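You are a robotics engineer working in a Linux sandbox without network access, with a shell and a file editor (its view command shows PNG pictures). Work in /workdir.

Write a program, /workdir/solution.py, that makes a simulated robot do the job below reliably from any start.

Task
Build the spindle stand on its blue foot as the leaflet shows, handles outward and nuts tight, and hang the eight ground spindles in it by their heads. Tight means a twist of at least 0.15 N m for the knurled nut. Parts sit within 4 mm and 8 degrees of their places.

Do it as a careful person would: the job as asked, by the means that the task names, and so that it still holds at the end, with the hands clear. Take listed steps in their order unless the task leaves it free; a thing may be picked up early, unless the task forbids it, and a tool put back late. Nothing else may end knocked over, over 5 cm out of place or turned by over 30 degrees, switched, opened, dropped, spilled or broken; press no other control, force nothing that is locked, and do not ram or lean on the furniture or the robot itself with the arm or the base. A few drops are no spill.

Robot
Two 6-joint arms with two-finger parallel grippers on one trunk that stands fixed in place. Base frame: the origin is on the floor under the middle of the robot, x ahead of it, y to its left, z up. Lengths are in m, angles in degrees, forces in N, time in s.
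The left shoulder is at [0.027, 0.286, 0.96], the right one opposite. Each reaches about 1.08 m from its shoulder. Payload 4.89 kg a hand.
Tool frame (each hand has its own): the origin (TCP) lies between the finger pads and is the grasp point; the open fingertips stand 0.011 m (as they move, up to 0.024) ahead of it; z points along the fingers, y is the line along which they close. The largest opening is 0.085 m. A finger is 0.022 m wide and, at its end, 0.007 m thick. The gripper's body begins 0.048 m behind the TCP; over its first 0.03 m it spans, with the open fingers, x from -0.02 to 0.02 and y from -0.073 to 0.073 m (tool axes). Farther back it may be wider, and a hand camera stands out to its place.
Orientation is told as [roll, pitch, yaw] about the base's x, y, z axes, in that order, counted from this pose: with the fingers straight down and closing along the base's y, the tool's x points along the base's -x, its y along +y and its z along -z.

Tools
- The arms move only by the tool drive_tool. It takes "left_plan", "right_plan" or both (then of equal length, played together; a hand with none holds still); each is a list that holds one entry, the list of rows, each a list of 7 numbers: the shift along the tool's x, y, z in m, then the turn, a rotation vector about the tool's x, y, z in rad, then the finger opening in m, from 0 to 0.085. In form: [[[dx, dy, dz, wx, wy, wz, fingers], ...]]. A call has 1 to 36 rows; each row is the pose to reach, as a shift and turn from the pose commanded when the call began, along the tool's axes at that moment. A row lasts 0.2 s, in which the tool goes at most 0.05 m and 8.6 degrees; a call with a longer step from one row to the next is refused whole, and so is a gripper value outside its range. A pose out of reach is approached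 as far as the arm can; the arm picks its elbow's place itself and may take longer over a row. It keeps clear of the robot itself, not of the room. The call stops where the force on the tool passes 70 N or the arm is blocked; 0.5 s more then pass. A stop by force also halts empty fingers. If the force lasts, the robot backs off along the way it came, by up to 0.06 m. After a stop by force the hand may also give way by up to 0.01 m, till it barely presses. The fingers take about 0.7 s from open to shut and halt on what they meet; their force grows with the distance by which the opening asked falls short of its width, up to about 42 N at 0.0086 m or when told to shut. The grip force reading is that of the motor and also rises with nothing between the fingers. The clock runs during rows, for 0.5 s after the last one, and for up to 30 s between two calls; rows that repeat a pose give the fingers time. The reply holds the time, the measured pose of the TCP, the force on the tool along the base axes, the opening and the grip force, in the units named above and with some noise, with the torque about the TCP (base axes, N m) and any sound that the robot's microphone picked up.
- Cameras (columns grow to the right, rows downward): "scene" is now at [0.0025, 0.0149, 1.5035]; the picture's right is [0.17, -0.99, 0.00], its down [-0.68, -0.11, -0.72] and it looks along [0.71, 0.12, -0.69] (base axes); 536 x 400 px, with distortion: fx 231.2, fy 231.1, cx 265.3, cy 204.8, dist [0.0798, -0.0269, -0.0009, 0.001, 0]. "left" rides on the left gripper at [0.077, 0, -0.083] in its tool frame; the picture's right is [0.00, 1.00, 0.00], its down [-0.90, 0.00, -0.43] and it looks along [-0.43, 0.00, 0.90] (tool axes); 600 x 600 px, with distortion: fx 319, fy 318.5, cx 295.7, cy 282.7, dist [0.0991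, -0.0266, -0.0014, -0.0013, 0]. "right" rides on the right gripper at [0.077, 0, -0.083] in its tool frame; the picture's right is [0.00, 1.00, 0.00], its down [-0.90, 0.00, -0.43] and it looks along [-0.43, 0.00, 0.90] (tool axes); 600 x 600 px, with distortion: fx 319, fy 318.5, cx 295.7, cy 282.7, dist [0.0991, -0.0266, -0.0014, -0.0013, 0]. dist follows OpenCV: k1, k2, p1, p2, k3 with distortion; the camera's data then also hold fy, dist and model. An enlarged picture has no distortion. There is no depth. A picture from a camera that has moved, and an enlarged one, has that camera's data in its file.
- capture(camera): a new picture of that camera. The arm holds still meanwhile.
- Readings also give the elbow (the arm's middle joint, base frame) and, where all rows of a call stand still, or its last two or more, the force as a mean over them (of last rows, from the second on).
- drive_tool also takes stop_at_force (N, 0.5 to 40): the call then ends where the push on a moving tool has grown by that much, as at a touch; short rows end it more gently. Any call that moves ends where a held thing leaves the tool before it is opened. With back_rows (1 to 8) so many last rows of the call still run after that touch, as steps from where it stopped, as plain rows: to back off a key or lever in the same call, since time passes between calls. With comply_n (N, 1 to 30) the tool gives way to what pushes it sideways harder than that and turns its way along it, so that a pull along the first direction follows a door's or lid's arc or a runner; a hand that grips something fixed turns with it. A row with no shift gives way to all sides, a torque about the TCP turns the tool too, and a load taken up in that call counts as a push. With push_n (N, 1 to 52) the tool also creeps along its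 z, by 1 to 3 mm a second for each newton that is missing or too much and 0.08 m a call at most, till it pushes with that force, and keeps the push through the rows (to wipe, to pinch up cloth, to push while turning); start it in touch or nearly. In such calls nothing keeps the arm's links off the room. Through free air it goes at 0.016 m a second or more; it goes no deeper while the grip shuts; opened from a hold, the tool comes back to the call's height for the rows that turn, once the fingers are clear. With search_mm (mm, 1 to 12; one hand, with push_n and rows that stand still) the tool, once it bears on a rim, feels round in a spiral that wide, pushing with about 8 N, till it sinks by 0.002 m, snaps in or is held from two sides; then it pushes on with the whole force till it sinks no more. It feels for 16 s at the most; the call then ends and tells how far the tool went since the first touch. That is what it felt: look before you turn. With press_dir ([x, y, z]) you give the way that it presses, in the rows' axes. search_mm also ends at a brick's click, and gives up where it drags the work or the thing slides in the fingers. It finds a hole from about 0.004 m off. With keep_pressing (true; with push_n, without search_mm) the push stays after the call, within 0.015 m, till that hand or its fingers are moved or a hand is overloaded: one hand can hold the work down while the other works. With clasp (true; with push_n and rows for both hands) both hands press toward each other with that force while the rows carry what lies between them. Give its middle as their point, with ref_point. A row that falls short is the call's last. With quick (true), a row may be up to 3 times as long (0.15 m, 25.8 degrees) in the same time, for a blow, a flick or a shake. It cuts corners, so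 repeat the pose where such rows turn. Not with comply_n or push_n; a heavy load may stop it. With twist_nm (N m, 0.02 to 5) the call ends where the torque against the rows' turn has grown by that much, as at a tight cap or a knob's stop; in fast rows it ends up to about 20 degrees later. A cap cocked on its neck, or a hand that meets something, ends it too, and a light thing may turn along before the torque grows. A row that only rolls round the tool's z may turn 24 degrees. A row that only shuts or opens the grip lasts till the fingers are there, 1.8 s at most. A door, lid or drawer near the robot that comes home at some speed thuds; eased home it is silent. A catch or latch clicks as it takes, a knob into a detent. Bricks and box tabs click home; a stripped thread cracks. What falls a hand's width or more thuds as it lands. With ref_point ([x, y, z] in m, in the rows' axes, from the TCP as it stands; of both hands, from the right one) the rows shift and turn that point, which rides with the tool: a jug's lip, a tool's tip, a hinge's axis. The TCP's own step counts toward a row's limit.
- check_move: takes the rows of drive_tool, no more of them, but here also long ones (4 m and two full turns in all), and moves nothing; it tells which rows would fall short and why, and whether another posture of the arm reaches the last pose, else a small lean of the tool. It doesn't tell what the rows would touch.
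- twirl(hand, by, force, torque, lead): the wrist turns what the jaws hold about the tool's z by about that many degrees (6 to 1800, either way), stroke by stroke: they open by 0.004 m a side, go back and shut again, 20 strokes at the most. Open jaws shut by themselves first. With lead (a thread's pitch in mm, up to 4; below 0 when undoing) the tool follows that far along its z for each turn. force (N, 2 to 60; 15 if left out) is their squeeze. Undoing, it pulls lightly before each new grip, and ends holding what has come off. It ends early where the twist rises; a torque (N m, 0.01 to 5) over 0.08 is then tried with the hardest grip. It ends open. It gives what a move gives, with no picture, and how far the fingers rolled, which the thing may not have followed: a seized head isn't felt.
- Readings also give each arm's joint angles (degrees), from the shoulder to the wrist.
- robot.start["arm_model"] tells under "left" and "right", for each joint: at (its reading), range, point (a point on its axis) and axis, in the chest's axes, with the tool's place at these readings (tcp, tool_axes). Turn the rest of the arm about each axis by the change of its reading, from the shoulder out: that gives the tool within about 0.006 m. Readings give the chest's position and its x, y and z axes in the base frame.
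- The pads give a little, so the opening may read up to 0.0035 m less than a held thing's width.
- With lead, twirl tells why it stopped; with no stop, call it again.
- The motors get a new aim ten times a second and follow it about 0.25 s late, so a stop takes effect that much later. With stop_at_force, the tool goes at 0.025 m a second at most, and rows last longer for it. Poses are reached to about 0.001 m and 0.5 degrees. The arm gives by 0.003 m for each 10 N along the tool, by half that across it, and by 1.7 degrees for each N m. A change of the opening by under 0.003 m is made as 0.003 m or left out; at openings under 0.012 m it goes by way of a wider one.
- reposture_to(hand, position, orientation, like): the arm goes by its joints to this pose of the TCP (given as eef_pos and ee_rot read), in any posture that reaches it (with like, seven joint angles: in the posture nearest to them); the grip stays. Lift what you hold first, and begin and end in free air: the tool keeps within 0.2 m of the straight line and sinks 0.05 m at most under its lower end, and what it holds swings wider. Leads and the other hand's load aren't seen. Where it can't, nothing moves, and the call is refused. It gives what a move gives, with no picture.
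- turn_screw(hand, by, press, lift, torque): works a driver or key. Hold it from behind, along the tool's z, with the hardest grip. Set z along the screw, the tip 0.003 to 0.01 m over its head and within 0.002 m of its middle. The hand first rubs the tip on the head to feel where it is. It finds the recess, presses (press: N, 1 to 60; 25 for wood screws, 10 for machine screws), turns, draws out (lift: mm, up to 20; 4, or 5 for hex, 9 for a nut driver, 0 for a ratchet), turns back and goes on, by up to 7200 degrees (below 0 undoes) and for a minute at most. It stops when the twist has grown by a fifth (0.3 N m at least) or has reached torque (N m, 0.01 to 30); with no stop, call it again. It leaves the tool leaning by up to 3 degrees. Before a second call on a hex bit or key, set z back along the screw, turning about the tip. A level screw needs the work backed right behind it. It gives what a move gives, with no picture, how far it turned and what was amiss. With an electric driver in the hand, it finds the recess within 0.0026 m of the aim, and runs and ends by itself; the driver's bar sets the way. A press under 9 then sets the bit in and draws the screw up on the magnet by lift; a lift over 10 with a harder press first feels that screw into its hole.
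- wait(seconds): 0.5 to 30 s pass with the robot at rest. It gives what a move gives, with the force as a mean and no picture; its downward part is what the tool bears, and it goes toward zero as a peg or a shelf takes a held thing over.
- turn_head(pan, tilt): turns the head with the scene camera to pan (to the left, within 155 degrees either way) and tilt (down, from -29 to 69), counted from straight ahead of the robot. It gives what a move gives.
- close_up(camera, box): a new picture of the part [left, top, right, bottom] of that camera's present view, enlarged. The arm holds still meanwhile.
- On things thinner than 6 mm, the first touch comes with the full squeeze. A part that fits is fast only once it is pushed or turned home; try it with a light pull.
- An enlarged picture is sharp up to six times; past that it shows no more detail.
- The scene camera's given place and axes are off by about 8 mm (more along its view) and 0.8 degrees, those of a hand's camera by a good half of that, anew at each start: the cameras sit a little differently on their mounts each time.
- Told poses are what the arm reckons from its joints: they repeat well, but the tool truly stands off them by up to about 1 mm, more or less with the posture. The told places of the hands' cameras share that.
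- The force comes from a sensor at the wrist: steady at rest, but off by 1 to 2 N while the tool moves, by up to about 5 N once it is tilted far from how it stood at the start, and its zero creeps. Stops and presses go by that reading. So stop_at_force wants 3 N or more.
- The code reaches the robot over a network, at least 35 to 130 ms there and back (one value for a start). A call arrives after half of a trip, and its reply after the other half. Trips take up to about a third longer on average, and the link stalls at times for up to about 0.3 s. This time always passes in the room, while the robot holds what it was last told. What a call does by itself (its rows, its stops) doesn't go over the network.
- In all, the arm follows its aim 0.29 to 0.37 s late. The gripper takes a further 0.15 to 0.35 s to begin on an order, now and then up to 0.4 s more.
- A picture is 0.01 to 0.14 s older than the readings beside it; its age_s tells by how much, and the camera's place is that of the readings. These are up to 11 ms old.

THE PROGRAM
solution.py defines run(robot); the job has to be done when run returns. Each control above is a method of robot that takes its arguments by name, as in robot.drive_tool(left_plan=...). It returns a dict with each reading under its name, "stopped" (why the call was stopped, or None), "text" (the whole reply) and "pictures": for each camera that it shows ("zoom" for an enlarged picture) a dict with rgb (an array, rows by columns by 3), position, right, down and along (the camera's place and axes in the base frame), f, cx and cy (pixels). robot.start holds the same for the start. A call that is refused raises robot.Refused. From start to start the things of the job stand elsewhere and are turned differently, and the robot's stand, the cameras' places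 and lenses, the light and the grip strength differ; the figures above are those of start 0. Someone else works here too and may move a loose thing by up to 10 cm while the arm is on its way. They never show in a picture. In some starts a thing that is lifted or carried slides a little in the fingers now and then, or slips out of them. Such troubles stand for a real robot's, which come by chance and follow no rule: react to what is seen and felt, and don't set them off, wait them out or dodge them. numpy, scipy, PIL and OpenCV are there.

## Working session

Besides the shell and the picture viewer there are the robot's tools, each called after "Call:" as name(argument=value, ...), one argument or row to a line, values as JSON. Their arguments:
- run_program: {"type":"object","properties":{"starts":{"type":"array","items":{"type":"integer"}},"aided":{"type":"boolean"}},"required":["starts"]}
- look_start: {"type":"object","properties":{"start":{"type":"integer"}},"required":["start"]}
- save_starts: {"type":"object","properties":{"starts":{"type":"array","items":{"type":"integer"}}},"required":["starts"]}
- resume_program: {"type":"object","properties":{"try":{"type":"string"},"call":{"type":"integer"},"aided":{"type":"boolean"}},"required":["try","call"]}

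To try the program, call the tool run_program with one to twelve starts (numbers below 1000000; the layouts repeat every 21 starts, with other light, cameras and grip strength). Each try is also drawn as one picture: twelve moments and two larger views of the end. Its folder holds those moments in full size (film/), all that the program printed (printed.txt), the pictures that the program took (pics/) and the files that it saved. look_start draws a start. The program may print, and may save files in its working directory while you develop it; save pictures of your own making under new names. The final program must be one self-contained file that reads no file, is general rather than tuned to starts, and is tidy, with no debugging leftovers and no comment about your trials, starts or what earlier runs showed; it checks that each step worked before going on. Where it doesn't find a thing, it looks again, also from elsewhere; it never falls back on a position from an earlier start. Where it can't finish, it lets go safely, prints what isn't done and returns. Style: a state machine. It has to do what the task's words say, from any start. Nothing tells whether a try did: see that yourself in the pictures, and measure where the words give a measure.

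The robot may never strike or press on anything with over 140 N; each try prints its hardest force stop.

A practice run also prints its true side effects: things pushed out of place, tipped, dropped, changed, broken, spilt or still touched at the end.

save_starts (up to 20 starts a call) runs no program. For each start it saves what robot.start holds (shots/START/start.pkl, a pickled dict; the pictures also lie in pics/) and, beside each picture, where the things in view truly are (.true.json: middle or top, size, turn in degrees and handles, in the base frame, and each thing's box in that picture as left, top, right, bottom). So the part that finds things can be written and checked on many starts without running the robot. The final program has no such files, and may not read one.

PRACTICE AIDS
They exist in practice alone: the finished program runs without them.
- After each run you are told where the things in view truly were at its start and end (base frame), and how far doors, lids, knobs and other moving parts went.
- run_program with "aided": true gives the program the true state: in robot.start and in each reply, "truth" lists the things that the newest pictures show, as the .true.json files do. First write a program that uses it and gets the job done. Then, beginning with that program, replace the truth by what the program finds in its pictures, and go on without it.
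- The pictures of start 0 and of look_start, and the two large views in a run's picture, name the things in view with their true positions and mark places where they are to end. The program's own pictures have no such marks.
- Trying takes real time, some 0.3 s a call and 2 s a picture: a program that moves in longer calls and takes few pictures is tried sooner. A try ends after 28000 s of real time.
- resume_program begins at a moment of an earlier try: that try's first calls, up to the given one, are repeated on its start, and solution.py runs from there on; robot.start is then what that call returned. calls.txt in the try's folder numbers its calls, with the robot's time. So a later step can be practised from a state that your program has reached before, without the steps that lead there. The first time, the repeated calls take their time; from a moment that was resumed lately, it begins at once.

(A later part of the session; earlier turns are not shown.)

```bash
cd /workdir && cat src/62_legs.py src/64_plate.py src/66_handles.py
```

```text
# ---------------------------------------------------------------- step 2: the legs

LEG_SLIDE = 0.03


def leg_end(eye):
    """A leg's lower end: its outline and the lower edges of the faces that are turned to the eye."""
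    faces = [out for out in (X, -X, Y, -Y) if eye @ out > 0.02]
    runs = [0.005 * np.cross(Z, out) for out in faces]
    return joined([bar_outline(eye, 0.006, 0.001, 0.02, 12),
                   *(segment(0.0057 * out - run, 0.0057 * out + run, out - Z, 10, -1) for out, run in zip(faces, runs))])


def held_leg(eye):
    return joined([leg_end(eye), leg_shape(eye)])


def leg_slide(view, leg):
    """How far a leg has slid down: to where the plain face that it turns to the camera ends."""
    face = max((X, -X, Y, -Y), key=lambda out: out @ leg.inverse()(view.pose.p))
    run = np.arange(0.03, -0.09, -0.001)
    strip = 0.006 * face + run[:, None, None] * Z + np.linspace(-0.004, 0.004, 5)[None, :, None] * np.cross(Z, face)
    colours = sample(view.smooth(1), view.project(leg(strip)))
    change = contrast(colours[:-4], colours[4:], 0, colours[:10].mean()).mean(1)
    first = int(np.argmax(change > 0.07))
    return -run[first + change[first:first + 3].argmax() + 2]


def leg_in_hand(view, leg):
    """Measure the leg in the fingers, which may have slid down in them."""
    slide = leg_slide(view, leg)
    if abs(slide) > 0.004:
        leg = leg @ Pose(-slide * Z)
    leg = refine([view], held_leg, leg, leeway(0.001, 0.001, 0.002, 1, 1), (0.003, 0.002, 0.001))
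    note("leg in hand", slide * 1e3, leg.tilt, agreement([view], leg_end, leg))
    return leg


def find_legs(bench):
    """Find the legs that stand in the rack, with the left camera."""
    missing, shares = len(CORNERS) - len(bench.legs_in), []
    for view in bench.views(bench.left, bench.rack([0.02, 0, 0.06]), 0.33):
        guess = Pose(at_height(bench.rack.p, bench.top + BOARD_HEIGHT), bench.rack.R)
        rack, share = follow([view], rack_shape, guess, 0.018, 3, leeway(0.002, 0.002, yaw=1))
        if share > 0.3:
            bench.rack = rack
            shares.append([agreement([view], leg_shape, rack @ slot, 0.001) for slot in LEG_SLOTS])
            note("legs", rack.p, rack.yaw, share, np.array(shares[-1]))
            if (np.max(shares, 0) > 0.65).sum() >= missing:
                break
    if not shares:
        raise Setback("the rack is no longer where it was")
    best = np.max(shares, 0)
    bench.standing_legs = [bench.rack @ LEG_SLOTS[k] for k in sorted(np.argsort(-best)[:missing]) if best[k] > 0.55]


def leg_grasp(bench, leg):
    """A grasp on a standing leg, with the hand leaning no more than its reach needs."""
    for lean, height, head in product(range(40, 66, 5), (0.07, 0.085, 0.1), (0, -90)):
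        axes = tool_axes(leg.yaw + head, lean)
        grasp = Pose(leg(height * Z) - 0.008 * axes[:, 2], axes)
        before = grasp.shifted(-0.045 * axes[:, 2])
        lowest = grasp.shifted(-0.006 * Z)
        if (bench.allows(bench.left, grasp, grasp.shifted(0.04 * Z))
                and room([lowest, before], 0.035, bench.all_things(bench.left)).min() > 0.008
                and lowest(CAMERA)[2] > bench.stand.p[2] + 0.034):
            return grasp
    raise Setback("the leg is out of reach")


def carry_leg(arm, held):
    """See how the leg sits in the fingers now, and leave room under it for sliding; returns its pose in the hand."""
    check_hold(arm, LEG_SIDE, "leg")
    held = arm.pose.inverse() @ leg_in_hand(arm.look(), arm.pose @ held)
    arm.load = held(rod_points(LEG_LENGTH + LEG_SLIDE) - LEG_SLIDE * Z)
    return held


def fetch_leg(bench):
    """Take the nearest leg from the rack; returns its pose in the hand."""
    arm = bench.left
    leg = bench.standing_legs.pop(0)
    grasp = leg_grasp(bench, leg)
    bench.go(arm, grasp.shifted(-0.045 * grasp.R[:, 2]), 0.035)
    seen, share = follow([arm.look()], leg_shape, leg, 0, 0, leeway(0.0005, 0.001))
    note("leg", (seen.p - leg.p) * 1e3, share)
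    if share < 0.4:
        raise Setback("the leg is no longer where it was")
    take(arm, grasp.shifted(seen.p - leg.p), 0.04, LEG_SIDE)
    held = arm.pose.inverse() @ seen
    lift(arm, (BLOCK_HEIGHT + LEG_SLIDE + 0.015) * Z, "leg")
    slid = carry_leg(arm, held)
    if norm(slid.p - held.p) > 0.005:
        lift(arm, norm(slid.p - held.p) * Z, "leg")
    return slid


def fetch_lying_leg(bench, leg):
    """Take a leg that lies flat as it will be held over its socket; returns its pose in the hand, or None."""
    arm = bench.left
    seat = bench.stand @ leg_place(first_missing(range(len(CORNERS)), bench.legs_in)) @ Pose(np.zeros(3), about(Z, 90))
    ways = list(product((0.095, 0.105), (65, 60), (-0.001, 0.002), [0]))
    for grasp, hold, width in rod_grasps(bench, arm, LEG, leg, ways if abs(leg.tilt - 90) < 3 else []):
        if bench.allows(arm, seat @ hold) and room([seat @ hold], 0.035, bench.all_things(arm))[0] > 0.002:
            note("lying leg", hold.p, grasp.R[:, 2])
            held = take_rod(bench, arm, LEG, grasp, hold, width)
            arm.load = held(rod_points(LEG_LENGTH + LEG_SLIDE) - LEG_SLIDE * Z)
            return held
    return None


def seat_leg(bench, held, corner):
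    """Put the leg in the hand into a socket."""
    arm = bench.left
    socket = bench.stand @ Pose(CORNERS[corner])

    def hand_over(height):
        """The hand's pose that puts the leg upright, square with the socket and this high over it."""
        poses = [socket @ Pose(height * Z, about(Z, turn)) @ held.inverse() for turn in (0, 90, 180, 270)]
        return max(poses, key=lambda pose: pose.R[0, 2])

    def depth():
        return (socket.p - (arm.pose @ held).p)[2]

    bench.go(arm, hand_over(0.07))
    held = carry_leg(arm, held)
    arm.move(hand_over(0.025), step=0.02)
    check_hold(arm, LEG_SIDE, "leg")
    view = arm.look()
    socket, share = follow([view], socket_shape, socket, 0.005, 0, leeway(0.002, 0.002))
    note("hover", (socket.p - bench.stand(CORNERS[corner])) * 1e3, share)
    if share < 0.5:
        raise Setback("the socket is no longer where it was")
    held = arm.pose.inverse() @ leg_in_hand(view, arm.pose @ held)
    for attempt in range(8):
        arm.settle(hand_over(0.003), held.p, within=0.0003)
        touched = arm.shift(-0.015 * Z, step=0.003, stop_at_force=5)
        note("down", touched, ((arm.pose @ held).p - socket.p) * 1e3, arm.force)
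        if depth() > 0.006:
            break
        check_hold(arm, LEG_SIDE, "leg")
        view = arm.look_at([socket(0.014 * d) for d in (X, -X, Y, -Y)] + [socket(0.02 * Z)], 6)
        socket = refine([view], socket_shape, socket, leeway(0.0005, 0.0005))
        leg = arm.pose @ held
        end = scan([view], leg_end, Pose(at_height(leg.p, socket.p[2]), leg.R), 0.009, step=0.0005)
        end = refine([view], leg_end, end, leeway(0.001, 0.001), (0.0008, 0.0005))
        note("touch", (end.p - socket.p) * 1e3, agreement([view], socket_shape, socket), agreement([view], leg_end, end))
        if attempt and norm(level(end.p - leg.p)) > 0.0025:
            # So large a change after the first touch means that the leg has swung in the fingers.
            pads = arm.pose(0.008 * Z)
            end = Pose(end.p, rotation(swing(leg.p - pads, end.p - pads)) @ end.R)
        held = arm.pose.inverse() @ end
        if attempt >= 3 and norm(end.p - socket.p) < 0.001:
            arm.feel(6, 0.001)
            if depth() > 0.003:
                break
        arm.shift(0.004 * Z)
    else:
        raise Setback("the leg would not enter its socket")
    arm.shift(-(SOCKET_DEPTH + 0.005 - depth()) * Z, step=0.004, stop_at_force=10)
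    if depth() < 0.01:
        raise Setback("the leg sticks in its socket")
    if depth() < SOCKET_DEPTH - 0.004:
        arm.feel(20, 0.001)
    note("home", ((arm.pose @ held).p - socket.p) * 1e3, arm.force)
    arm.grip(0.035)
    arm.shift(-0.06 * arm.pose.R[:, 2])
    place = socket @ Pose(-SOCKET_DEPTH * Z)
    leg, share = follow([arm.look()], leg_shape, place, 0, 0, leeway(0.0005, 0.0005, 0.003, 0.5, 0.5))
    note("seated", (leg.p - place.p) * 1e3, leg.tilt, share)
    if share < 0.5 or norm(leg.p - place.p) > 0.003:
        raise Setback("the leg does not stand in its socket")


# ---------------------------------------------------------------- step 3: the plate

PLATE_RAILS = 0.032


def find_plate(bench):
    """The pose of the plate on its rails, with y pointing away from the robot."""
    target = at_height(bench.stand([-0.33, 0.12, 0]), bench.top + PLATE_RAILS + PLATE_THICKNESS)
    for view in bench.views(bench.left, target, 0.36):
        plate, score = find_flat([view], is_yellow, PLATE_BOXES, target, 0.3, 0.004, np.arange(-180, 0, 3), 0.016)
        plate = scan([view], plate_shape, plate, 0.009, 3, 0.009)
        plate, share = follow([view], plate_shape, plate, 0, 0, leeway(0.002, 0.002, 0.003, 1, 1, 1))
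        note("plate", score, plate.p, plate.yaw, plate.tilt, share)
        if score > 0.5 and share > 0.5:
            return plate
    raise Setback("the plate was not found")


def fetch_plate(bench):
    """Pinch the plate's near edge from a slant, and let it tip up into the fingers as they rise."""
    arm, plate = bench.left, find_plate(bench)
    slant, bite = np.radians(45), 0.018
    gap = (PLATE_THICKNESS + bite * np.sin(slant)) / np.cos(slant)
    opening = gap + 0.007
    edge = plate @ Pose([0, -0.064, -PLATE_THICKNESS])
    axes = tool_axes(90, 90 - np.degrees(slant), 90)
    forward, upward = axes[:, 2], np.cross(X, axes[:, 2])
    grasp = Pose((bite - fingertip_lead(opening)) * forward + (opening / 2 - 0.0015) * upward, axes)
    before = grasp.shifted([0, -0.034, 0.032])
    bench.go(arm, edge @ before, opening)
    view = arm.look()
    seen, share = follow([view], plate_shape, plate, 0, 0, leeway(0.001, 0.001, 0.001, yaw=0.5))
    note("plate close", seen.p, seen.yaw, share)
    if share < 0.5:
        raise Setback("the plate is no longer where it was")
    edge = seen @ Pose([0, -0.064, -PLATE_THICKNESS])
    if arm.play([edge @ grasp.shifted([0, -0.014, 0.01]), edge @ grasp], stop_at_force=7):
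        arm.move(edge @ before)
        raise Setback("the fingers met something")
    width = arm.grip(0)
    note("pinched", width, gap, arm.force, arm.reading("wrist_torque"))
    pivot, way = edge([0, 0.119, 0]), []
    for t in np.arange(1, 11) / 10:
        lifted = edge.turned(-edge.R[:, 0] * np.radians(25) * t, pivot)
        left = slant * (1 - t)
        gap = (PLATE_THICKNESS + bite * np.sin(left)) / np.cos(left)
        axes = tool_axes(90, 90 - np.degrees(left), 90)
        way.append(lifted @ Pose((bite - fingertip_lead(gap)) * axes[:, 2] + gap / 2 * np.cross(X, axes[:, 2]), axes))
    arm.play(way)
    note("tipped", arm.width, arm.force, arm.reading("wrist_torque"))
    held = way[-1].inverse() @ lifted @ Pose([0, 0.064, PLATE_THICKNESS])
    arm.load = held(np.array(list(product(np.linspace(-0.105, 0.105, 7), (-0.06, 0.0, 0.06), (-0.003,)))))
    arm.shift(0.05 * Z, step=0.01)
    note("lifted", arm.width, arm.force, arm.reading("wrist_torque"))
    return held


def seat_plate(bench, held):
    """Lower the plate over the four studs, guided by the right camera."""
    arm, eye = bench.left, bench.right
    middle = bench.stand(PLATE_TOP * Z)
    views = [bench.view(eye, middle, 0.3, lean=20, turn=turn) for turn in (-10, 35)]
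    stand, share = follow(views, foot_with(bench.legs_in), bench.stand, 0.006, 1, leeway(0.002, 0.002, 0.001, yaw=1))
    note("stand by right", stand.p, stand.yaw, share)
    if share < 0.5:
        raise Setback("the stand is no longer where it was")
    over = stand @ Pose((STUD_TIP + PLATE_THICKNESS + 0.008) * Z)
    bench.go(arm, over @ held.inverse())
    for _ in range(6):
        check_hold(arm, PLATE_THICKNESS, "plate")
        view = eye.look()
        plate = scan([view], plate_shape, arm.pose @ held, 0.012, 4, 0.005)
        plate, share = follow([view], plate_shape, plate, 0, 0, leeway(0.002, 0.002, 0.003, 2, 2, 2))
        held = arm.pose.inverse() @ plate
        miss = max(norm(level(plate(corner) - over(corner))) for corner in CORNERS)
        note("plate in hand", (plate.p - over.p) * 1e3, plate.yaw - over.yaw, plate.tilt, share, miss)
        if miss > 0.001 or plate.tilt > 0.7:
            arm.settle(over @ held.inverse(), held.p, within=0.0004)
            continue
        arm.shift(-0.041 * Z, step=0.005, stop_at_force=8)
        note("lowered", ((arm.pose @ held).p - stand.p) * 1e3, arm.force, arm.reading("wrist_torque"))
        if (arm.pose @ held).p[2] < stand.p[2] + STUD_TIP - 0.008:
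            break
        arm.move(over @ held.inverse(), step=0.01)
    else:
        raise Setback("the plate would not go over the studs")
    arm.grip(0.03)
    arm.shift(-0.05 * arm.pose.R[:, 2])
    place = stand @ Pose(PLATE_TOP * Z)
    plate, share = follow([eye.look()], plate_shape, place, 0, 0, leeway(0.002, 0.002, 0.003, 2, 2, 2))
    note("plate seated", (plate.p - place.p) * 1e3, plate.tilt, share)
    if share < 0.45 or norm(plate.p - place.p) > 0.004 or plate.tilt > 2:
        raise Setback("the plate does not lie on the legs")


# ---------------------------------------------------------------- step 4: the handles


def handle_in(bench, view, near, half):
    """The rough pose of a handle that lies about in a picture, or None."""
    centre = at_height(near, bench.top + BOARD_HEIGHT + 0.007)
    pose, score = find_flat([bench.without_stand(view)], is_green, HANDLE_BOXES, centre, half, 0.002,
                            np.arange(0, 360, 6), 0.008)
    note("handle", pose.p, pose.yaw, score)
    return pose.shifted(0.003 * Z) if score > 0.35 else None


def find_handle(bench):
    """Find a handle that is not on the stand, and measure it from two sides."""
    arm = bench.left
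    for place in ([-0.33, 0.0, 0], [-0.5, 0.0, 0], [0.0, 0.0, 0]):
        target = at_height(bench.stand(place), bench.top)
        for view in bench.views(arm, target, 0.38):
            handle = handle_in(bench, view, target, 0.33)
            if handle is None:
                continue
            views = [bench.view(arm, handle.p, 0.27, lean=lean, turn=turn) for lean, turn in ((25, -40), (0, 0))]
            handle = handle_in(bench, views[-1], handle.p, 0.17)
            if handle is None:
                continue
            fits = []
            for roll, pitch in ((0, 0), (12, 0), (-12, 0), (0, 15), (0, -15)):
                guess = displaced(handle, leeway(roll=roll, pitch=pitch))
                guess = scan(views[::-1], handle_shape, guess, 0.006, 4, 0.009)
                fits.append(follow(views, handle_shape, guess, 0, 0, leeway(0.003, 0.003, 0.003, 6, 8, 3)))
                note("  fit", fits[-1][0].p, fits[-1][0].yaw, fits[-1][0].tilt, fits[-1][1])
                if fits[-1][1] > 0.8:
                    break
            handle, share = max(fits, key=lambda fit: fit[1])
            if share > 0.55:
                return handle
    raise Setback("no handle was found")


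def handle_place(stand, end):
    """The pose of the handle at one end (1 or -1) of the stand, its loop outward."""
    return stand @ Pose([0.095 * end, 0, HANDLE_TOP], about(Z, 90 - 90 * end))


def handle_grasp(bench, handle):
    """The plainest grasp on a handle's bar that has room and suits a free end of the stand.

    Returns the grasp, the opening for it, the handle's pose in the hand once the jaws
    have turned it square with them, and that end.
    """
    arm, ends = bench.left, [end for end in HANDLE_ENDS if end not in bench.handles_on]
    ways = product((90, -90), range(-45, 46, 15), (0, 0.02, -0.02), range(-14, 15, 7))
    for head, lean, aside, twist in sorted(ways, key=lambda way: abs(way[1]) / 20 + abs(way[2]) / 0.02 + abs(way[3]) / 6):
        axes = tool_axes(head, lean)
        corner = fingertip_lead(BAR_WIDTH) * axes[:, 2] - 0.011 * abs(axes[2, 0]) * Z
        hold = Pose(aside * Y + (0.0015 - BAR_HEIGHT) * Z - corner, axes)
        grasp = handle @ hold.turned(np.radians(twist) * Z, aside * Y)
        opening = BAR_WIDTH + 0.011 + 0.022 * np.sin(np.radians(abs(twist)))
        way_in = [grasp.shifted(-back * grasp.R[:, 2]) for back in (0, 0.03, 0.06, 0.09)]
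        if room(way_in, opening, bench.tall_things()).min() < 0.01 or not bench.allows(arm, *way_in[::3]):
            continue
        for end in ends:
            places = [(handle_place(bench.stand, end) @ hold).turned(np.radians(slack) * Z) for slack in (-3, 3)]
            if bench.allows(arm, *places, places[0].shifted(0.06 * Z)):
                note("handle grasp", head, lean, aside, twist, end)
                return grasp, opening, hold.inverse(), end
    raise Setback("there is no way to take hold of the handle")


def fetch_handle(bench):
    """Take a handle by its bar; returns its pose in the hand and the end of the stand that it is for."""
    arm, handle = bench.left, find_handle(bench)
    grasp, opening, held, end = handle_grasp(bench, handle)
    bench.go(arm, grasp.shifted(-0.03 * grasp.R[:, 2]), opening)
    seen, share = follow([arm.look()], handle_shape, handle, 0, 0, leeway(0.001, 0.001, yaw=1))
    note("handle close", (seen.p - handle.p) * 1e3, share)
    if share < 0.4:
        raise Setback("the handle is no longer where it was")
    take(arm, seen @ handle.inverse() @ grasp, 0.03, BAR_WIDTH, slack=0.005)
    arm.load = held(np.array(list(product((0.0, 0.033), np.linspace(-0.058, 0.058, 5), (-0.005,)))))
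    arm.shift(0.03 * unit(Z - arm.pose.R[:, 2]), step=0.01)
    return held, end


def seat_handle(bench, held, end):
    """Lower the handle in the hand over the two studs at one end of the stand."""
    arm = bench.left
    above = STUD_TIP - PLATE_TOP + 0.005

    def hand_over():
        return handle_place(bench.stand, end).shifted(above * Z) @ held.inverse()

    bench.go(arm, hand_over())
    for _ in range(6):
        check_hold(arm, BAR_WIDTH, "handle")
        view = arm.look()
        bench.follow_plate(view)
        handle, share = follow([view], handle_shape, arm.pose @ held, 0.006, 1, leeway(0.002, 0.002, 0.002, 3, 1, 1))
        note("handle in hand", (handle.p - (arm.pose @ held).p) * 1e3, handle.tilt, share)
        held = arm.pose.inverse() @ handle
        arm.settle(hand_over(), held.p, within=0.0004)
        arm.shift(-(above + 0.003) * Z, step=0.005, stop_at_force=6)
        height = ((arm.pose @ held).p - handle_place(bench.stand, end).p)[2]
        note("lowered", ((arm.pose @ held).p - handle_place(bench.stand, end).p) * 1e3, arm.force, arm.reading("wrist_torque"))
        if height < 0.012:
            break
        arm.move(hand_over(), step=0.01)
    else:
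        raise Setback("the handle would not go over the studs")
    arm.grip(0.03)
    arm.shift(0.05 * Z)
    place = handle_place(bench.stand, end)
    handle, share = follow([arm.look()], handle_shape, place, 0, 0, leeway(0.001, 0.001, 0.002, 2, 2, 1))
    note("handle seated", (handle.p - place.p) * 1e3, handle.tilt, share)
    if share < 0.4 or norm(handle.p - place.p) > 0.003:
        raise Setback("the handle does not lie on the plate")
```

```bash
cd /workdir && cat src/70_spindles.py src/80_review.py src/30_arm.py
```

```text
# ---------------------------------------------------------------- step 6: the spindles


def head_face(eye):
    """The end face of a spindle's head, with its dark centre hole."""
    return joined([circle(SPINDLE_LENGTH * Z, 0.0045, 24), circle(SPINDLE_LENGTH * Z, 0.0015, 16, 1)])


def tip_shape(eye):
    """A spindle's lower end, seen steeply from above."""
    rim = circle(0.0012 * Z, 0.004, 40)
    return joined([rim[rim.across @ unit(level(eye)) > 0.1], rod_outline(eye, 0.004, 0.002, 0.03, 6)])


def find_spindles(bench):
    """Take stock of the spindles that lie in their slots."""
    for view in bench.views(bench.right, bench.rack([0.07, 0, 0.02]), 0.3):
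        if bench.follow_rack(view):
            steel, slides = steel_map(view, []), np.outer(np.arange(-0.006, 0.007, 0.002), Z)
            scores = [silhouette([steel], SPINDLE.marks, (bench.rack @ slot)(slides), (bench.rack @ slot)(slides + Z)).max()
                      for slot in SPINDLE_SLOTS]
            note("slots", np.array(scores))
            bench.racked_spindles = [k for k, score in enumerate(scores) if score > 0.5]
            return
    raise Setback("the rack is no longer where it was")


def fetch_lying_spindle(bench, spindle):
    """Take a loose spindle as it will be offered to the left hand; returns its pose in the right hand, or None."""
    ways = list(product((0.07, 0.05, 0.03), range(90, 131, 10), (0.0, 0.003, 0.008), [0]))
    for grasp, hold, width in rod_grasps(bench, bench.right, SPINDLE, spindle, ways):
        note("lying spindle", hold.p, grasp.R[:, 2])
        return take_rod(bench, bench.right, SPINDLE, grasp, hold, width)
    return None


def fetch_spindle(bench):
    """Take the spindle nearest to the stand by its shank; returns its pose in the right hand."""
    arm, opening = bench.right, 0.019
    spindle = bench.rack @ SPINDLE_SLOTS[bench.racked_spindles.pop()]
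    for lean in range(10, 46, 5):
        axes = tool_axes(heading(spindle.R[:, 2]), lean)
        grasp = Pose(spindle(0.063 * Z) + (0.008 - fingertip_lead(SHANK_WIDTH)) * axes[:, 2], axes)
        if bench.allows(arm, grasp, grasp.shifted(0.12 * Z)):
            break
    else:
        raise Setback("the spindle is out of reach")
    bench.go(arm, grasp.shifted(-0.035 * grasp.R[:, 2]), opening)
    seen = sight(arm.look(), spindle_shape, spindle, Z, "spindle")
    take(arm, grasp.shifted(seen.p - spindle.p), 0.035, SHANK_WIDTH)
    held = arm.pose.inverse() @ seen
    arm.load = held(rod_points(SPINDLE_LENGTH))
    lift(arm, 0.04 * Z, "spindle")
    return held


def head_grasp(spindle, across):
    """The grasp on a spindle's head from beyond its end, with the camera on the side of `across`."""
    ahead = -spindle.R[:, 2]
    side = unit(across - (across @ ahead) * ahead)
    return Pose(spindle((SHANK + 0.008 + fingertip_lead(HEAD_WIDTH)) * Z),
                np.column_stack([side, np.cross(ahead, side), ahead]))


def pass_spindle(bench, held):
    """Hand the spindle's head from the right hand to the left; returns its pose in the left hand."""
    giver, taker = bench.right, bench.left
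    lean = 90 - angle_between(held.R[:, 2], Z)
    for x, tilt, head, y in product((0.04, 0.005, -0.03), (45, 55, 65), (75, 90, 60), (0.04, 0.08, 0.0)):
        offer = Pose(bench.rack([x, y, 0.17]), tool_axes(head, lean + 90 - tilt))
        grasp = head_grasp(offer @ held, offer.R[:, 1])
        before, waiting = (grasp.shifted(-back * grasp.R[:, 2]) for back in (0.035, 0.065))
        if (bench.allows(giver, offer) and bench.allows(taker, grasp, before, waiting)
                and room([grasp, offer], 0.03, bench.all_things(taker)).min() > 0.015):
            break
    else:
        raise Setback("the hands cannot meet")
    bench.go(giver, offer)
    check_hold(giver, SHANK_WIDTH, "spindle")
    bench.go(taker, waiting, 0.026)
    taker.move(before)
    spindle = giver.pose @ held
    seen, share = find_head(taker.look_at([spindle(0.126 * Z)], 60), spindle, 0.008)
    note("offered", spindle.inverse()(seen.p) * 1e3, share)
    if share < 0.5:
        raise Setback("the spindle's head is not where it should be")
    take(taker, head_grasp(seen, giver.pose.R[:, 1]), 0.035, HEAD_WIDTH)
    note("both", taker.force, giver.force)
    held = taker.pose.inverse() @ seen
    taker.load = held(rod_points(SPINDLE_LENGTH))
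    giver.grip(0.03)
    giver.shift(-0.06 * giver.pose.R[:, 2])
    return held


def find_head(view, spindle, reach):
    """A spindle's pose, shifted to where a picture shows its head's face; and how well it does."""
    spindle = scan([view], head_face, spindle, reach, step=0.0005)
    spindle = refine([view], head_face, spindle, leeway(0.001, 0.001, 0.002), (0.0008, 0.0005, 0.0003))
    return spindle, agreement([view], head_face, spindle, 0.0002)


def hangs(view, mouth):
    """Whether a picture shows a spindle's head resting on the mouth of a hole."""
    place = Pose(mouth - SHANK * Z)
    seen, share = find_head(view, place, 0.002)
    note("  hangs", (seen.p - place.p) * 1e3, share)
    return share > 0.6 and norm(seen.p - place.p) < 0.0035


def hanging_spindle(view, guess):
    """Measure the spindle that hangs from the hand, by its head's face and by its tip."""
    head, share = find_head(view, guess, 0.008)
    if share < 0.5:
        raise Setback("the spindle does not sit in the fingers as it should")
    tip = scan([view], tip_shape, head, 0.004, step=0.0005)
    tip = refine([view], tip_shape, tip, leeway(0.001, 0.001), (0.0008, 0.0005))
    note("spindle in hand", (head.p - guess.p) * 1e3, share, "tip", (tip.p - head.p) * 1e3, agreement([view], tip_shape, tip, 0.0004))
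    lean = swing(head.R[:, 2], head(SPINDLE_LENGTH * Z) - tip.p)
    return Pose(tip.p, rotation(lean) @ head.R)


def hang_spindle(bench, held, hole):
    """Lower the spindle in the left hand through a hole until its head rests on the plate."""
    arm = bench.left

    def mouth():
        return bench.stand(HOLES[hole] + PLATE_TOP * Z)

    def hand_over(height):
        axes = tool_axes(bench.stand.yaw + 90)
        axes = rotation(swing(axes @ held.R[:, 2], Z)) @ axes
        return Pose(mouth() + height * Z - axes @ held.p, axes)

    def depth():
        return (mouth() - (arm.pose @ held).p)[2]

    bench.go(arm, hand_over(0.048))
    for _ in range(4):
        check_hold(arm, HEAD_WIDTH, "spindle")
        spindle = arm.pose @ held
        view = arm.look_at([spindle.p, spindle(SPINDLE_LENGTH * Z), mouth()], 30)
        seen = scan([view], hole_shape, Pose(mouth()), 0.006, step=0.0007)
        seen, share = follow([view], hole_shape, seen, 0, 0, leeway(0.001, 0.001))
        note("hole", (seen.p - mouth()) * 1e3, share)
        if share < 0.6:
            raise Setback("the stand is no longer where it was")
        bench.stand = bench.stand.shifted(seen.p - mouth())
        held = arm.pose.inverse() @ hanging_spindle(view, spindle)
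        arm.settle(hand_over(0.004), held.p, within=0.0003)
        touched = arm.shift(-0.013 * Z, step=0.003, stop_at_force=4)
        note("down", touched, ((arm.pose @ held).p - mouth()) * 1e3, arm.force)
        if depth() < 0.005:
            arm.feel(5, 0.003)
            note("felt", ((arm.pose @ held).p - mouth()) * 1e3, arm.force)
        if depth() > 0.004:
            break
        arm.move(hand_over(0.048), step=0.02)
    else:
        raise Setback("the spindle would not enter its hole")
    arm.shift(-(SHANK + 0.003 - depth()) * Z, step=0.005, stop_at_force=6)
    note("hung", ((arm.pose @ held).p - mouth()) * 1e3, arm.force)
    arm.grip(0.021)
    arm.shift(0.05 * Z)
    if not hangs(arm.look_at([mouth() + 0.014 * Z], 50), mouth()):
        raise Setback("the spindle does not hang by its head")


# ---------------------------------------------------------------- looking over the stand


def stand_by_plate(bench, view):
    """The stand's pose if a picture shows the plate lying on its legs, else None."""
    middle, shape = bench.stand(PLATE_TOP * Z), plate_with(bench.handles_on, bench.spindles_in)
    plate, score = find_flat([view], is_yellow, [(0.0, 0.0, 0.085, 0.064)], middle, 0.2, 0.004,
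                             bench.stand.yaw + np.arange(-90, 90, 3), 0.012)
    plate, share = follow([view], shape, plate, 0.027, 3, leeway(0.002, 0.002, yaw=1))
    note("stand by yellow", score, plate.p, plate.yaw, share)
    return plate @ Pose(-PLATE_TOP * Z) if score > 0.5 and share > 0.42 else None


def locate_stand(bench, arm):
    """Find the stand again, wherever it has got to, and see whether the plate lies on it."""
    for view in bench.views(arm, bench.stand(0.06 * Z), 0.33):
        stand = stand_by_plate(bench, view) if len(bench.legs_in) == len(CORNERS) else None
        if stand is not None:
            bench.stand, bench.plate_on = stand, True
            return
        foot = None if bench.plate_on else bench.foot_in(view, bench.stand.p, 0.3)
        if foot is not None:
            bench.stand = Pose(at_height(foot.p, bench.stand.p[2]), about(Z, foot.yaw))
            return
    raise Setback("the stand was not found")


def sits(views, shape, place):
    """Whether the pictures show a part in its place."""
    pose, share = follow(views, shape, place, 0, 0, leeway(0.0005, 0.0005, 0.002))
    note("  sits", shape.__name__, (pose.p - place.p) * 1e3, share)
    return share > 0.55 and norm(pose.p - place.p) < 0.0035


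def review_legs(bench, arm):
    """Take stock of the legs that stand in their sockets."""
    views = [bench.view(arm, bench.stand(0.06 * Z), 0.3, lean=lean, turn=turn) for lean, turn in ((20, -25), (35, 25))]
    bench.legs_in = [k for k in range(len(CORNERS)) if sits(views, leg_shape, bench.stand @ leg_place(k))]


def parts_at_end(bench, view, end):
    """The parts that a picture shows in their places at one end of the plate."""
    plate = bench.stand @ Pose(PLATE_TOP * Z)
    plate = follow([view], plate_with(bench.handles_on, bench.spindles_in), plate, 0.005, 0, leeway(0.002, 0.002))[0]
    stand = plate @ Pose(-PLATE_TOP * Z)
    marks = handle_place(stand, end)([[x, y, z] for x, z in ((-0.005, 0), (0.005, 0), (0.0335, -0.003))
                                      for y in np.linspace(-0.02, 0.02, 7)])
    found = {("handle", end)} if is_green(sample(view.image, view.project(marks))).mean() > 0.85 else set()
    found |= {("nut", k) for k, corner in enumerate(CORNERS)
              if corner[0] * end > 0 and nut_on_stud(view, nut_seat(stand, k)) is not None}
    return found | {("spindle", k) for k, hole in enumerate(HOLES)
                    if hole[0] * end > 0 and hangs(view, stand(hole + PLATE_TOP * Z))}


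def review_top(bench, arm):
    """Take stock of the parts on the plate; one that seems to be missing is looked for from other sides."""
    expected = {*product(["handle"], bench.handles_on), *product(["nut"], bench.nuts_on),
                *product(["spindle"], bench.spindles_in)}
    found = set()
    for lean, turn in ((0, 0), (20, 35), (20, -35)):
        for end in HANDLE_ENDS:
            bench.visit(arm, bench.stand([0.06 * end, 0, PLATE_TOP]), 0.22, lean=lean, turn=turn)
            view = arm.look_at(bench.stand([[x * end, y, HANDLE_TOP] for x in (0, 0.135) for y in (-0.065, 0.065)]))
            found |= parts_at_end(bench, view, end)
        if expected <= found:
            break
    bench.handles_on, bench.nuts_on, bench.spindles_in = (sorted(k for name, k in found if name == kind)
                                                          for kind in ("handle", "nut", "spindle"))
    bench.nuts_tight = [k for k in bench.nuts_on if k in bench.nuts_tight]


def review_stand(bench, arm):
    """Take stock of the parts that are in their places."""
    locate_stand(bench, arm)
    if bench.plate_on:
        review_top(bench, arm)
    elif len(bench.legs_in) < len(CORNERS):
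        review_legs(bench, arm)
    note("review", bench.legs_in, bench.plate_on, bench.handles_on, bench.nuts_on, bench.nuts_tight, bench.spindles_in)

# ---------------------------------------------------------------- arms

ROW_SHIFT, ROW_TURN, MOST_ROWS, RESTING_ROWS = 0.045, 8.0, 36, 2
FULL_OPEN = 0.085
USUAL_BENCH = 0.74
MOVING_JOINTS = [0, 1, 3, 4, 5, 6]
JOINT_MARGINS, WRIST_BEND = np.radians([5, 5, 14, 3, 5, 6]), np.radians([22, 138])
CAMERA, WRIST, LINK_RADIUS = np.array([0.077, 0.0, -0.083]), np.array([0.0, 0.0, -0.242]), 0.055
NO_LOAD = np.zeros((0, 3))


def fingertip_lead(width):
    """How far the fingertips stand ahead of the TCP at this opening."""
    return float(np.interp(width, [0, 0.02, 0.04, 0.06, 0.085], [0.024, 0.0237, 0.0218, 0.0182, 0.011]))


def hand_balls(width):
    """Centres (tool frame) and radii of points and balls that outline the hand and its camera."""
    half, lead = width / 2, fingertip_lead(width)
    pad = [(half + out, lead - back) for out, backs in ((0, (0, 0.004, 0.008, 0.014, 0.02)), (0.0035, [0]), (0.007, [0]),
                                                        (0.01, [0.003]), (0.013, (0.006, 0.01, 0.014, 0.019, 0.025, 0.038)))
           for back in backs]
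    lever = [(half + 0.031, lead - 0.046), ((half + 0.098) / 2, (lead - 0.124) / 2), (0.068, -0.078)]
    link = [(half + 0.008, lead - 0.04), (0.024, -0.048), (0.04, -0.07)]
    points = [(x, side * y, z) for side in (-1, 1)
              for outline, run in ((pad, np.linspace(-0.011, 0.011, 7)), (lever, (-0.012, 0, 0.012)), (link, (-0.02, 0.02)))
              for y, z in outline for x in run]
    points += [(x, y, z) for x, z in ((0.064, -0.088), (0.085, -0.08), (0.097, -0.108), (-0.057, -0.08), (-0.057, -0.125))
               for y in (-0.028, -0.01, 0.01, 0.028)]
    body = [(0, 0, z) for z in np.arange(-0.115, -0.27, -0.025)]
    return np.array(points + body), np.array([0.0] * len(points) + [0.042] * len(body))


def thinned(poses, step):
    """As few of a dense run of poses as the limits of a row allow, without the first."""
    rows = poses[:1]
    for pose, following in zip(poses[1:], poses[2:]):
        if norm(following.p - rows[-1].p) > step or turn_between(following, rows[-1]) > ROW_TURN:
            rows.append(pose)
    return rows[1:] + poses[-1:]


def told_pose(readings, side):
    turn = Rotation.from_euler("xyz", readings[f"{side}_ee_rot"], degrees=True).as_matrix()
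    return Pose(readings[f"{side}_eef_pos"], turn @ FINGERS_DOWN)


class Link:
    """The calls to the robot; keeps the newest of every reading."""

    def __init__(self, robot):
        self.robot = robot
        self.readings = dict(robot.start)

    def call(self, name, **arguments):
        try:
            reply = getattr(self.robot, name)(**arguments)
        except self.robot.Refused as refusal:
            raise Setback(f"{name} was refused: {refusal}")
        self.readings.update(reply)
        return reply


class Arm:
    """One arm: its kinematics, its moves and its camera."""

    def __init__(self, link, side):
        self.link, self.side = link, side
        model = link.robot.start["arm_model"][side]
        chest = np.array(link.robot.start["chest position"])
        self.q0 = np.radians(model["at"])[MOVING_JOINTS]
        self.limits = np.radians(model["range"])[MOVING_JOINTS]
        self.easy = self.limits + np.outer(JOINT_MARGINS, [1, -1])
        self.easy[4] = WRIST_BEND
        self.points = np.array(model["point"])[MOVING_JOINTS] + chest
        self.axes = unit(np.array(model["axis"])[MOVING_JOINTS])
        self.tool0 = Pose(np.array(model["tcp"]) + chest,
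                          Rotation.from_matrix(np.array(model["tool_axes"]).T).as_matrix())
        self.base = level(self.points[0])
        self.opening, self.load = FULL_OPEN, NO_LOAD
        self.mount = np.zeros(6)
        self.gains = np.ones(3)
        self.top = USUAL_BENCH
        self.failed_grasps, self.last_grasp = [], None

    def reading(self, name):
        return np.array(self.link.readings[f"{self.side}_{name}"], float)

    @property
    def pose(self):
        return told_pose(self.link.readings, self.side)

    @property
    def joints(self):
        return np.radians(self.reading("joint angles"))[MOVING_JOINTS]

    @property
    def width(self):
        return float(self.reading("width"))

    @property
    def force(self):
        return self.reading("force")

    def forward(self, q):
        """The tool's pose, and a point and the axis of each joint, at joint angles q."""
        frame, points, axes = Pose(np.zeros(3)), [], []
        for point, axis, change in zip(self.points, self.axes, q - self.q0):
            points.append(frame(point))
            axes.append(frame.R @ axis)
            turn = rotation(axis * change)
            frame = frame @ Pose(point - turn @ point, turn)
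        return frame @ self.tool0, np.array(points), np.array(axes)

    def solve(self, goal, q):
        """Joint angles for a pose, followed on from q; None if it is out of reach."""
        q = q.copy()
        for _ in range(60):
            tool, points, axes = self.forward(q)
            error = np.r_[goal.p - tool.p, 0.3 * cv2.Rodrigues(goal.R @ tool.R.T)[0].ravel()]
            if norm(error) < 2e-4:
                return q
            J = np.vstack([np.cross(axes, tool.p - points).T, 0.3 * axes.T])
            step = np.linalg.solve(J.T @ J + 1e-5 * np.eye(6), J.T @ error)
            q += step * min(1.0, 0.35 / np.abs(step).max())
            q[2] = max(q[2], self.limits[2, 0])
        return None

    def strain(self, q):
        """How far joint angles lie outside the range in which the arm moves freely."""
        return max(0.0, (self.easy[:, 0] - q).max(), (q - self.easy[:, 1]).max())

    def posture(self, goal):
        """Joint angles that reach a pose without strain, or None."""
        start = self.tool0.turned(swing(self.tool0.R[:, 2], goal.R[:, 2]))
        q = self.solve(Pose(goal.p, start.R), self.q0)
        q = None if q is None else self.solve(goal, q)
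        if q is None:
            return None
        q[5] = wrap(q[5], 2 * np.pi)
        return None if self.strain(q) else q

    def links(self, q):
        """Points along the arm from its elbow to its wrist."""
        tool, points, _ = self.forward(q)
        ends = [*points[2:5], tool(WRIST)]
        return np.vstack([np.linspace(a, b, count, endpoint=False) for a, b, count in zip(ends, ends[1:], (8, 3, 3))])

    def balls(self, postures):
        """For each posture, the centres of balls that outline the arm, its hand and its load; and their radii."""
        hand, radii = hand_balls(self.opening or self.width)
        centres = np.array([np.vstack([self.forward(q)[0](np.vstack([hand, self.load])), self.links(q)]) for q in postures])
        radii = np.r_[radii, np.full(len(self.load), 0.006)]
        return centres, np.r_[radii, np.full(centres.shape[1] - len(radii), LINK_RADIUS)]

    def reaches(self, *goals):
        return all(self.posture(goal) is not None for goal in goals)

    def failed_at(self, grasp):
        """Whether a grasp much like this one has been tried in vain."""
        return any(norm(grasp.p - old.p) < 0.008 and turn_between(grasp, old) < 14 for old in self.failed_grasps)

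    def bearing(self, point):
        return heading(point - self.base)

    def plan(self, poses, origin):
        """Poses as the rows of a call, counted from `origin`."""
        back = origin.inverse()
        rows = [[float(v) for v in (*back(pose.p), *rotation_vector(back.R @ pose.R), self.opening)] for pose in poses]
        return {f"{self.side}_plan": [rows]}

    def drive(self, poses, origin=None, **options):
        """Play poses in one call; returns why it was stopped, or None."""
        return self.link.call("drive_tool", **self.plan(poses, origin or self.pose), **options)["stopped"]

    def play(self, poses, checked=False, **options):
        """Play any number of poses, if so wished after the robot's own check; returns why they were stopped."""
        origin = self.pose
        while poses:
            turned = [turn_between(origin, pose) > 165 for pose in poses[:MOST_ROWS]]
            count = turned.index(True) if any(turned) else len(turned)
            if checked:
                verdict = self.link.call("check_move", **self.plan(poses[:count], origin))["text"]
                if "fall short" in verdict:
                    raise Setback(verdict)
            stopped = self.drive(poses[:count], origin, **options)
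            if stopped:
                return stopped
            origin, poses = poses[count - 1], poses[count:]
        return None

    def fly(self, poses):
        """Play poses through free air and come to rest; a stop is a setback."""
        stopped = self.play(poses + poses[-1:] * RESTING_ROWS, checked=len(poses) > 4)
        if stopped:
            raise Setback(f"the {self.side} arm was stopped: {stopped}")
        if norm(self.pose.p - poses[-1].p) > 0.012:
            raise Setback(f"the {self.side} arm fell short of its goal")

    def move(self, goal, step=ROW_SHIFT):
        """Go a short, straight way through free air."""
        start = self.pose
        turn = rotation_vector(goal.R @ start.R.T)
        count = int(max(1, np.ceil(norm(goal.p - start.p) / step), np.ceil(np.degrees(norm(turn)) / ROW_TURN)))
        self.fly([start.turned(turn * t).shifted((goal.p - start.p) * t) for t in np.arange(1, count + 1) / count])

    def shift(self, shift, step=0.02, **options):
        """Shift the commanded pose; returns whether the call was stopped."""
        origin = self.pose
        count = int(np.clip(np.ceil(norm(shift) / step), 1, MOST_ROWS - 1))
        poses = [origin.shifted(np.asarray(shift) * k / count) for k in range(1, count + 1)]
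        return bool(self.drive(poses + poses[-1:], origin, **options))

    def settle(self, goal, point=(0, 0, 0), within=0.0006, along=Z, tries=4):
        """Bring a point that rides with the tool to where the goal puts it, closely across `along`."""
        for _ in range(tries):
            pose = self.pose
            error = goal(point) - pose(point)
            across = error - (error @ along) * along
            if turn_between(goal, pose) > 0.6 or norm(error) > 0.002:
                self.move(goal, step=0.02)
            elif norm(across) > within:
                self.shift(0.7 * across)
            else:
                break

    def feel(self, push, radius):
        """Press down and feel round for a hole."""
        down = [float(v) for v in self.pose.R.T @ -Z]
        self.drive([self.pose] * 2, push_n=push, search_mm=1000 * radius, press_dir=down)

    def grip(self, opening):
        """Open or shut the fingers in place; returns the width that they come to."""
        self.opening, self.load = opening, NO_LOAD
        self.drive([self.pose])
        return self.width

    def view(self, picture):
        return View(picture, self.mount, self.gains, self.pose, self.width)

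    def look(self):
        return self.view(self.link.call("capture", camera=self.side)["pictures"][self.side])

    def camera(self):
        """The geometry of the camera's present view, without taking a picture."""
        first = self.link.robot.start
        moved = self.pose @ told_pose(first, self.side).inverse()
        picture = dict(first["pictures"][self.side])
        picture.update({name: moved.R @ picture[name] for name in ("right", "down", "along")},
                       position=moved(picture["position"]))
        return self.view(picture)

    def look_at(self, points, margin=12):
        """An enlarged picture that shows these points."""
        camera = self.camera()
        pixels = camera.project(np.reshape(points, (-1, 3)))
        low, high = pixels.min(0) - margin, pixels.max(0) + margin
        size = np.array(camera.image.shape[1::-1])
        side = float(np.clip((high - low).max(), 100, size.min()))
        corner = np.clip((low + high - side) / 2, 0, size - side)
        box = [int(v) for v in (*corner, *(corner + side))]
        return self.view(self.link.call("close_up", camera=self.side, box=box)["pictures"]["zoom"])


def viewpoint(target, distance, axes, slant=12):
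    """The tool's pose from which its camera sees a target, `slant` off the fingers' direction."""
    return Pose(target - axes @ (distance * about(Y, -slant) @ Z + CAMERA), axes)
```

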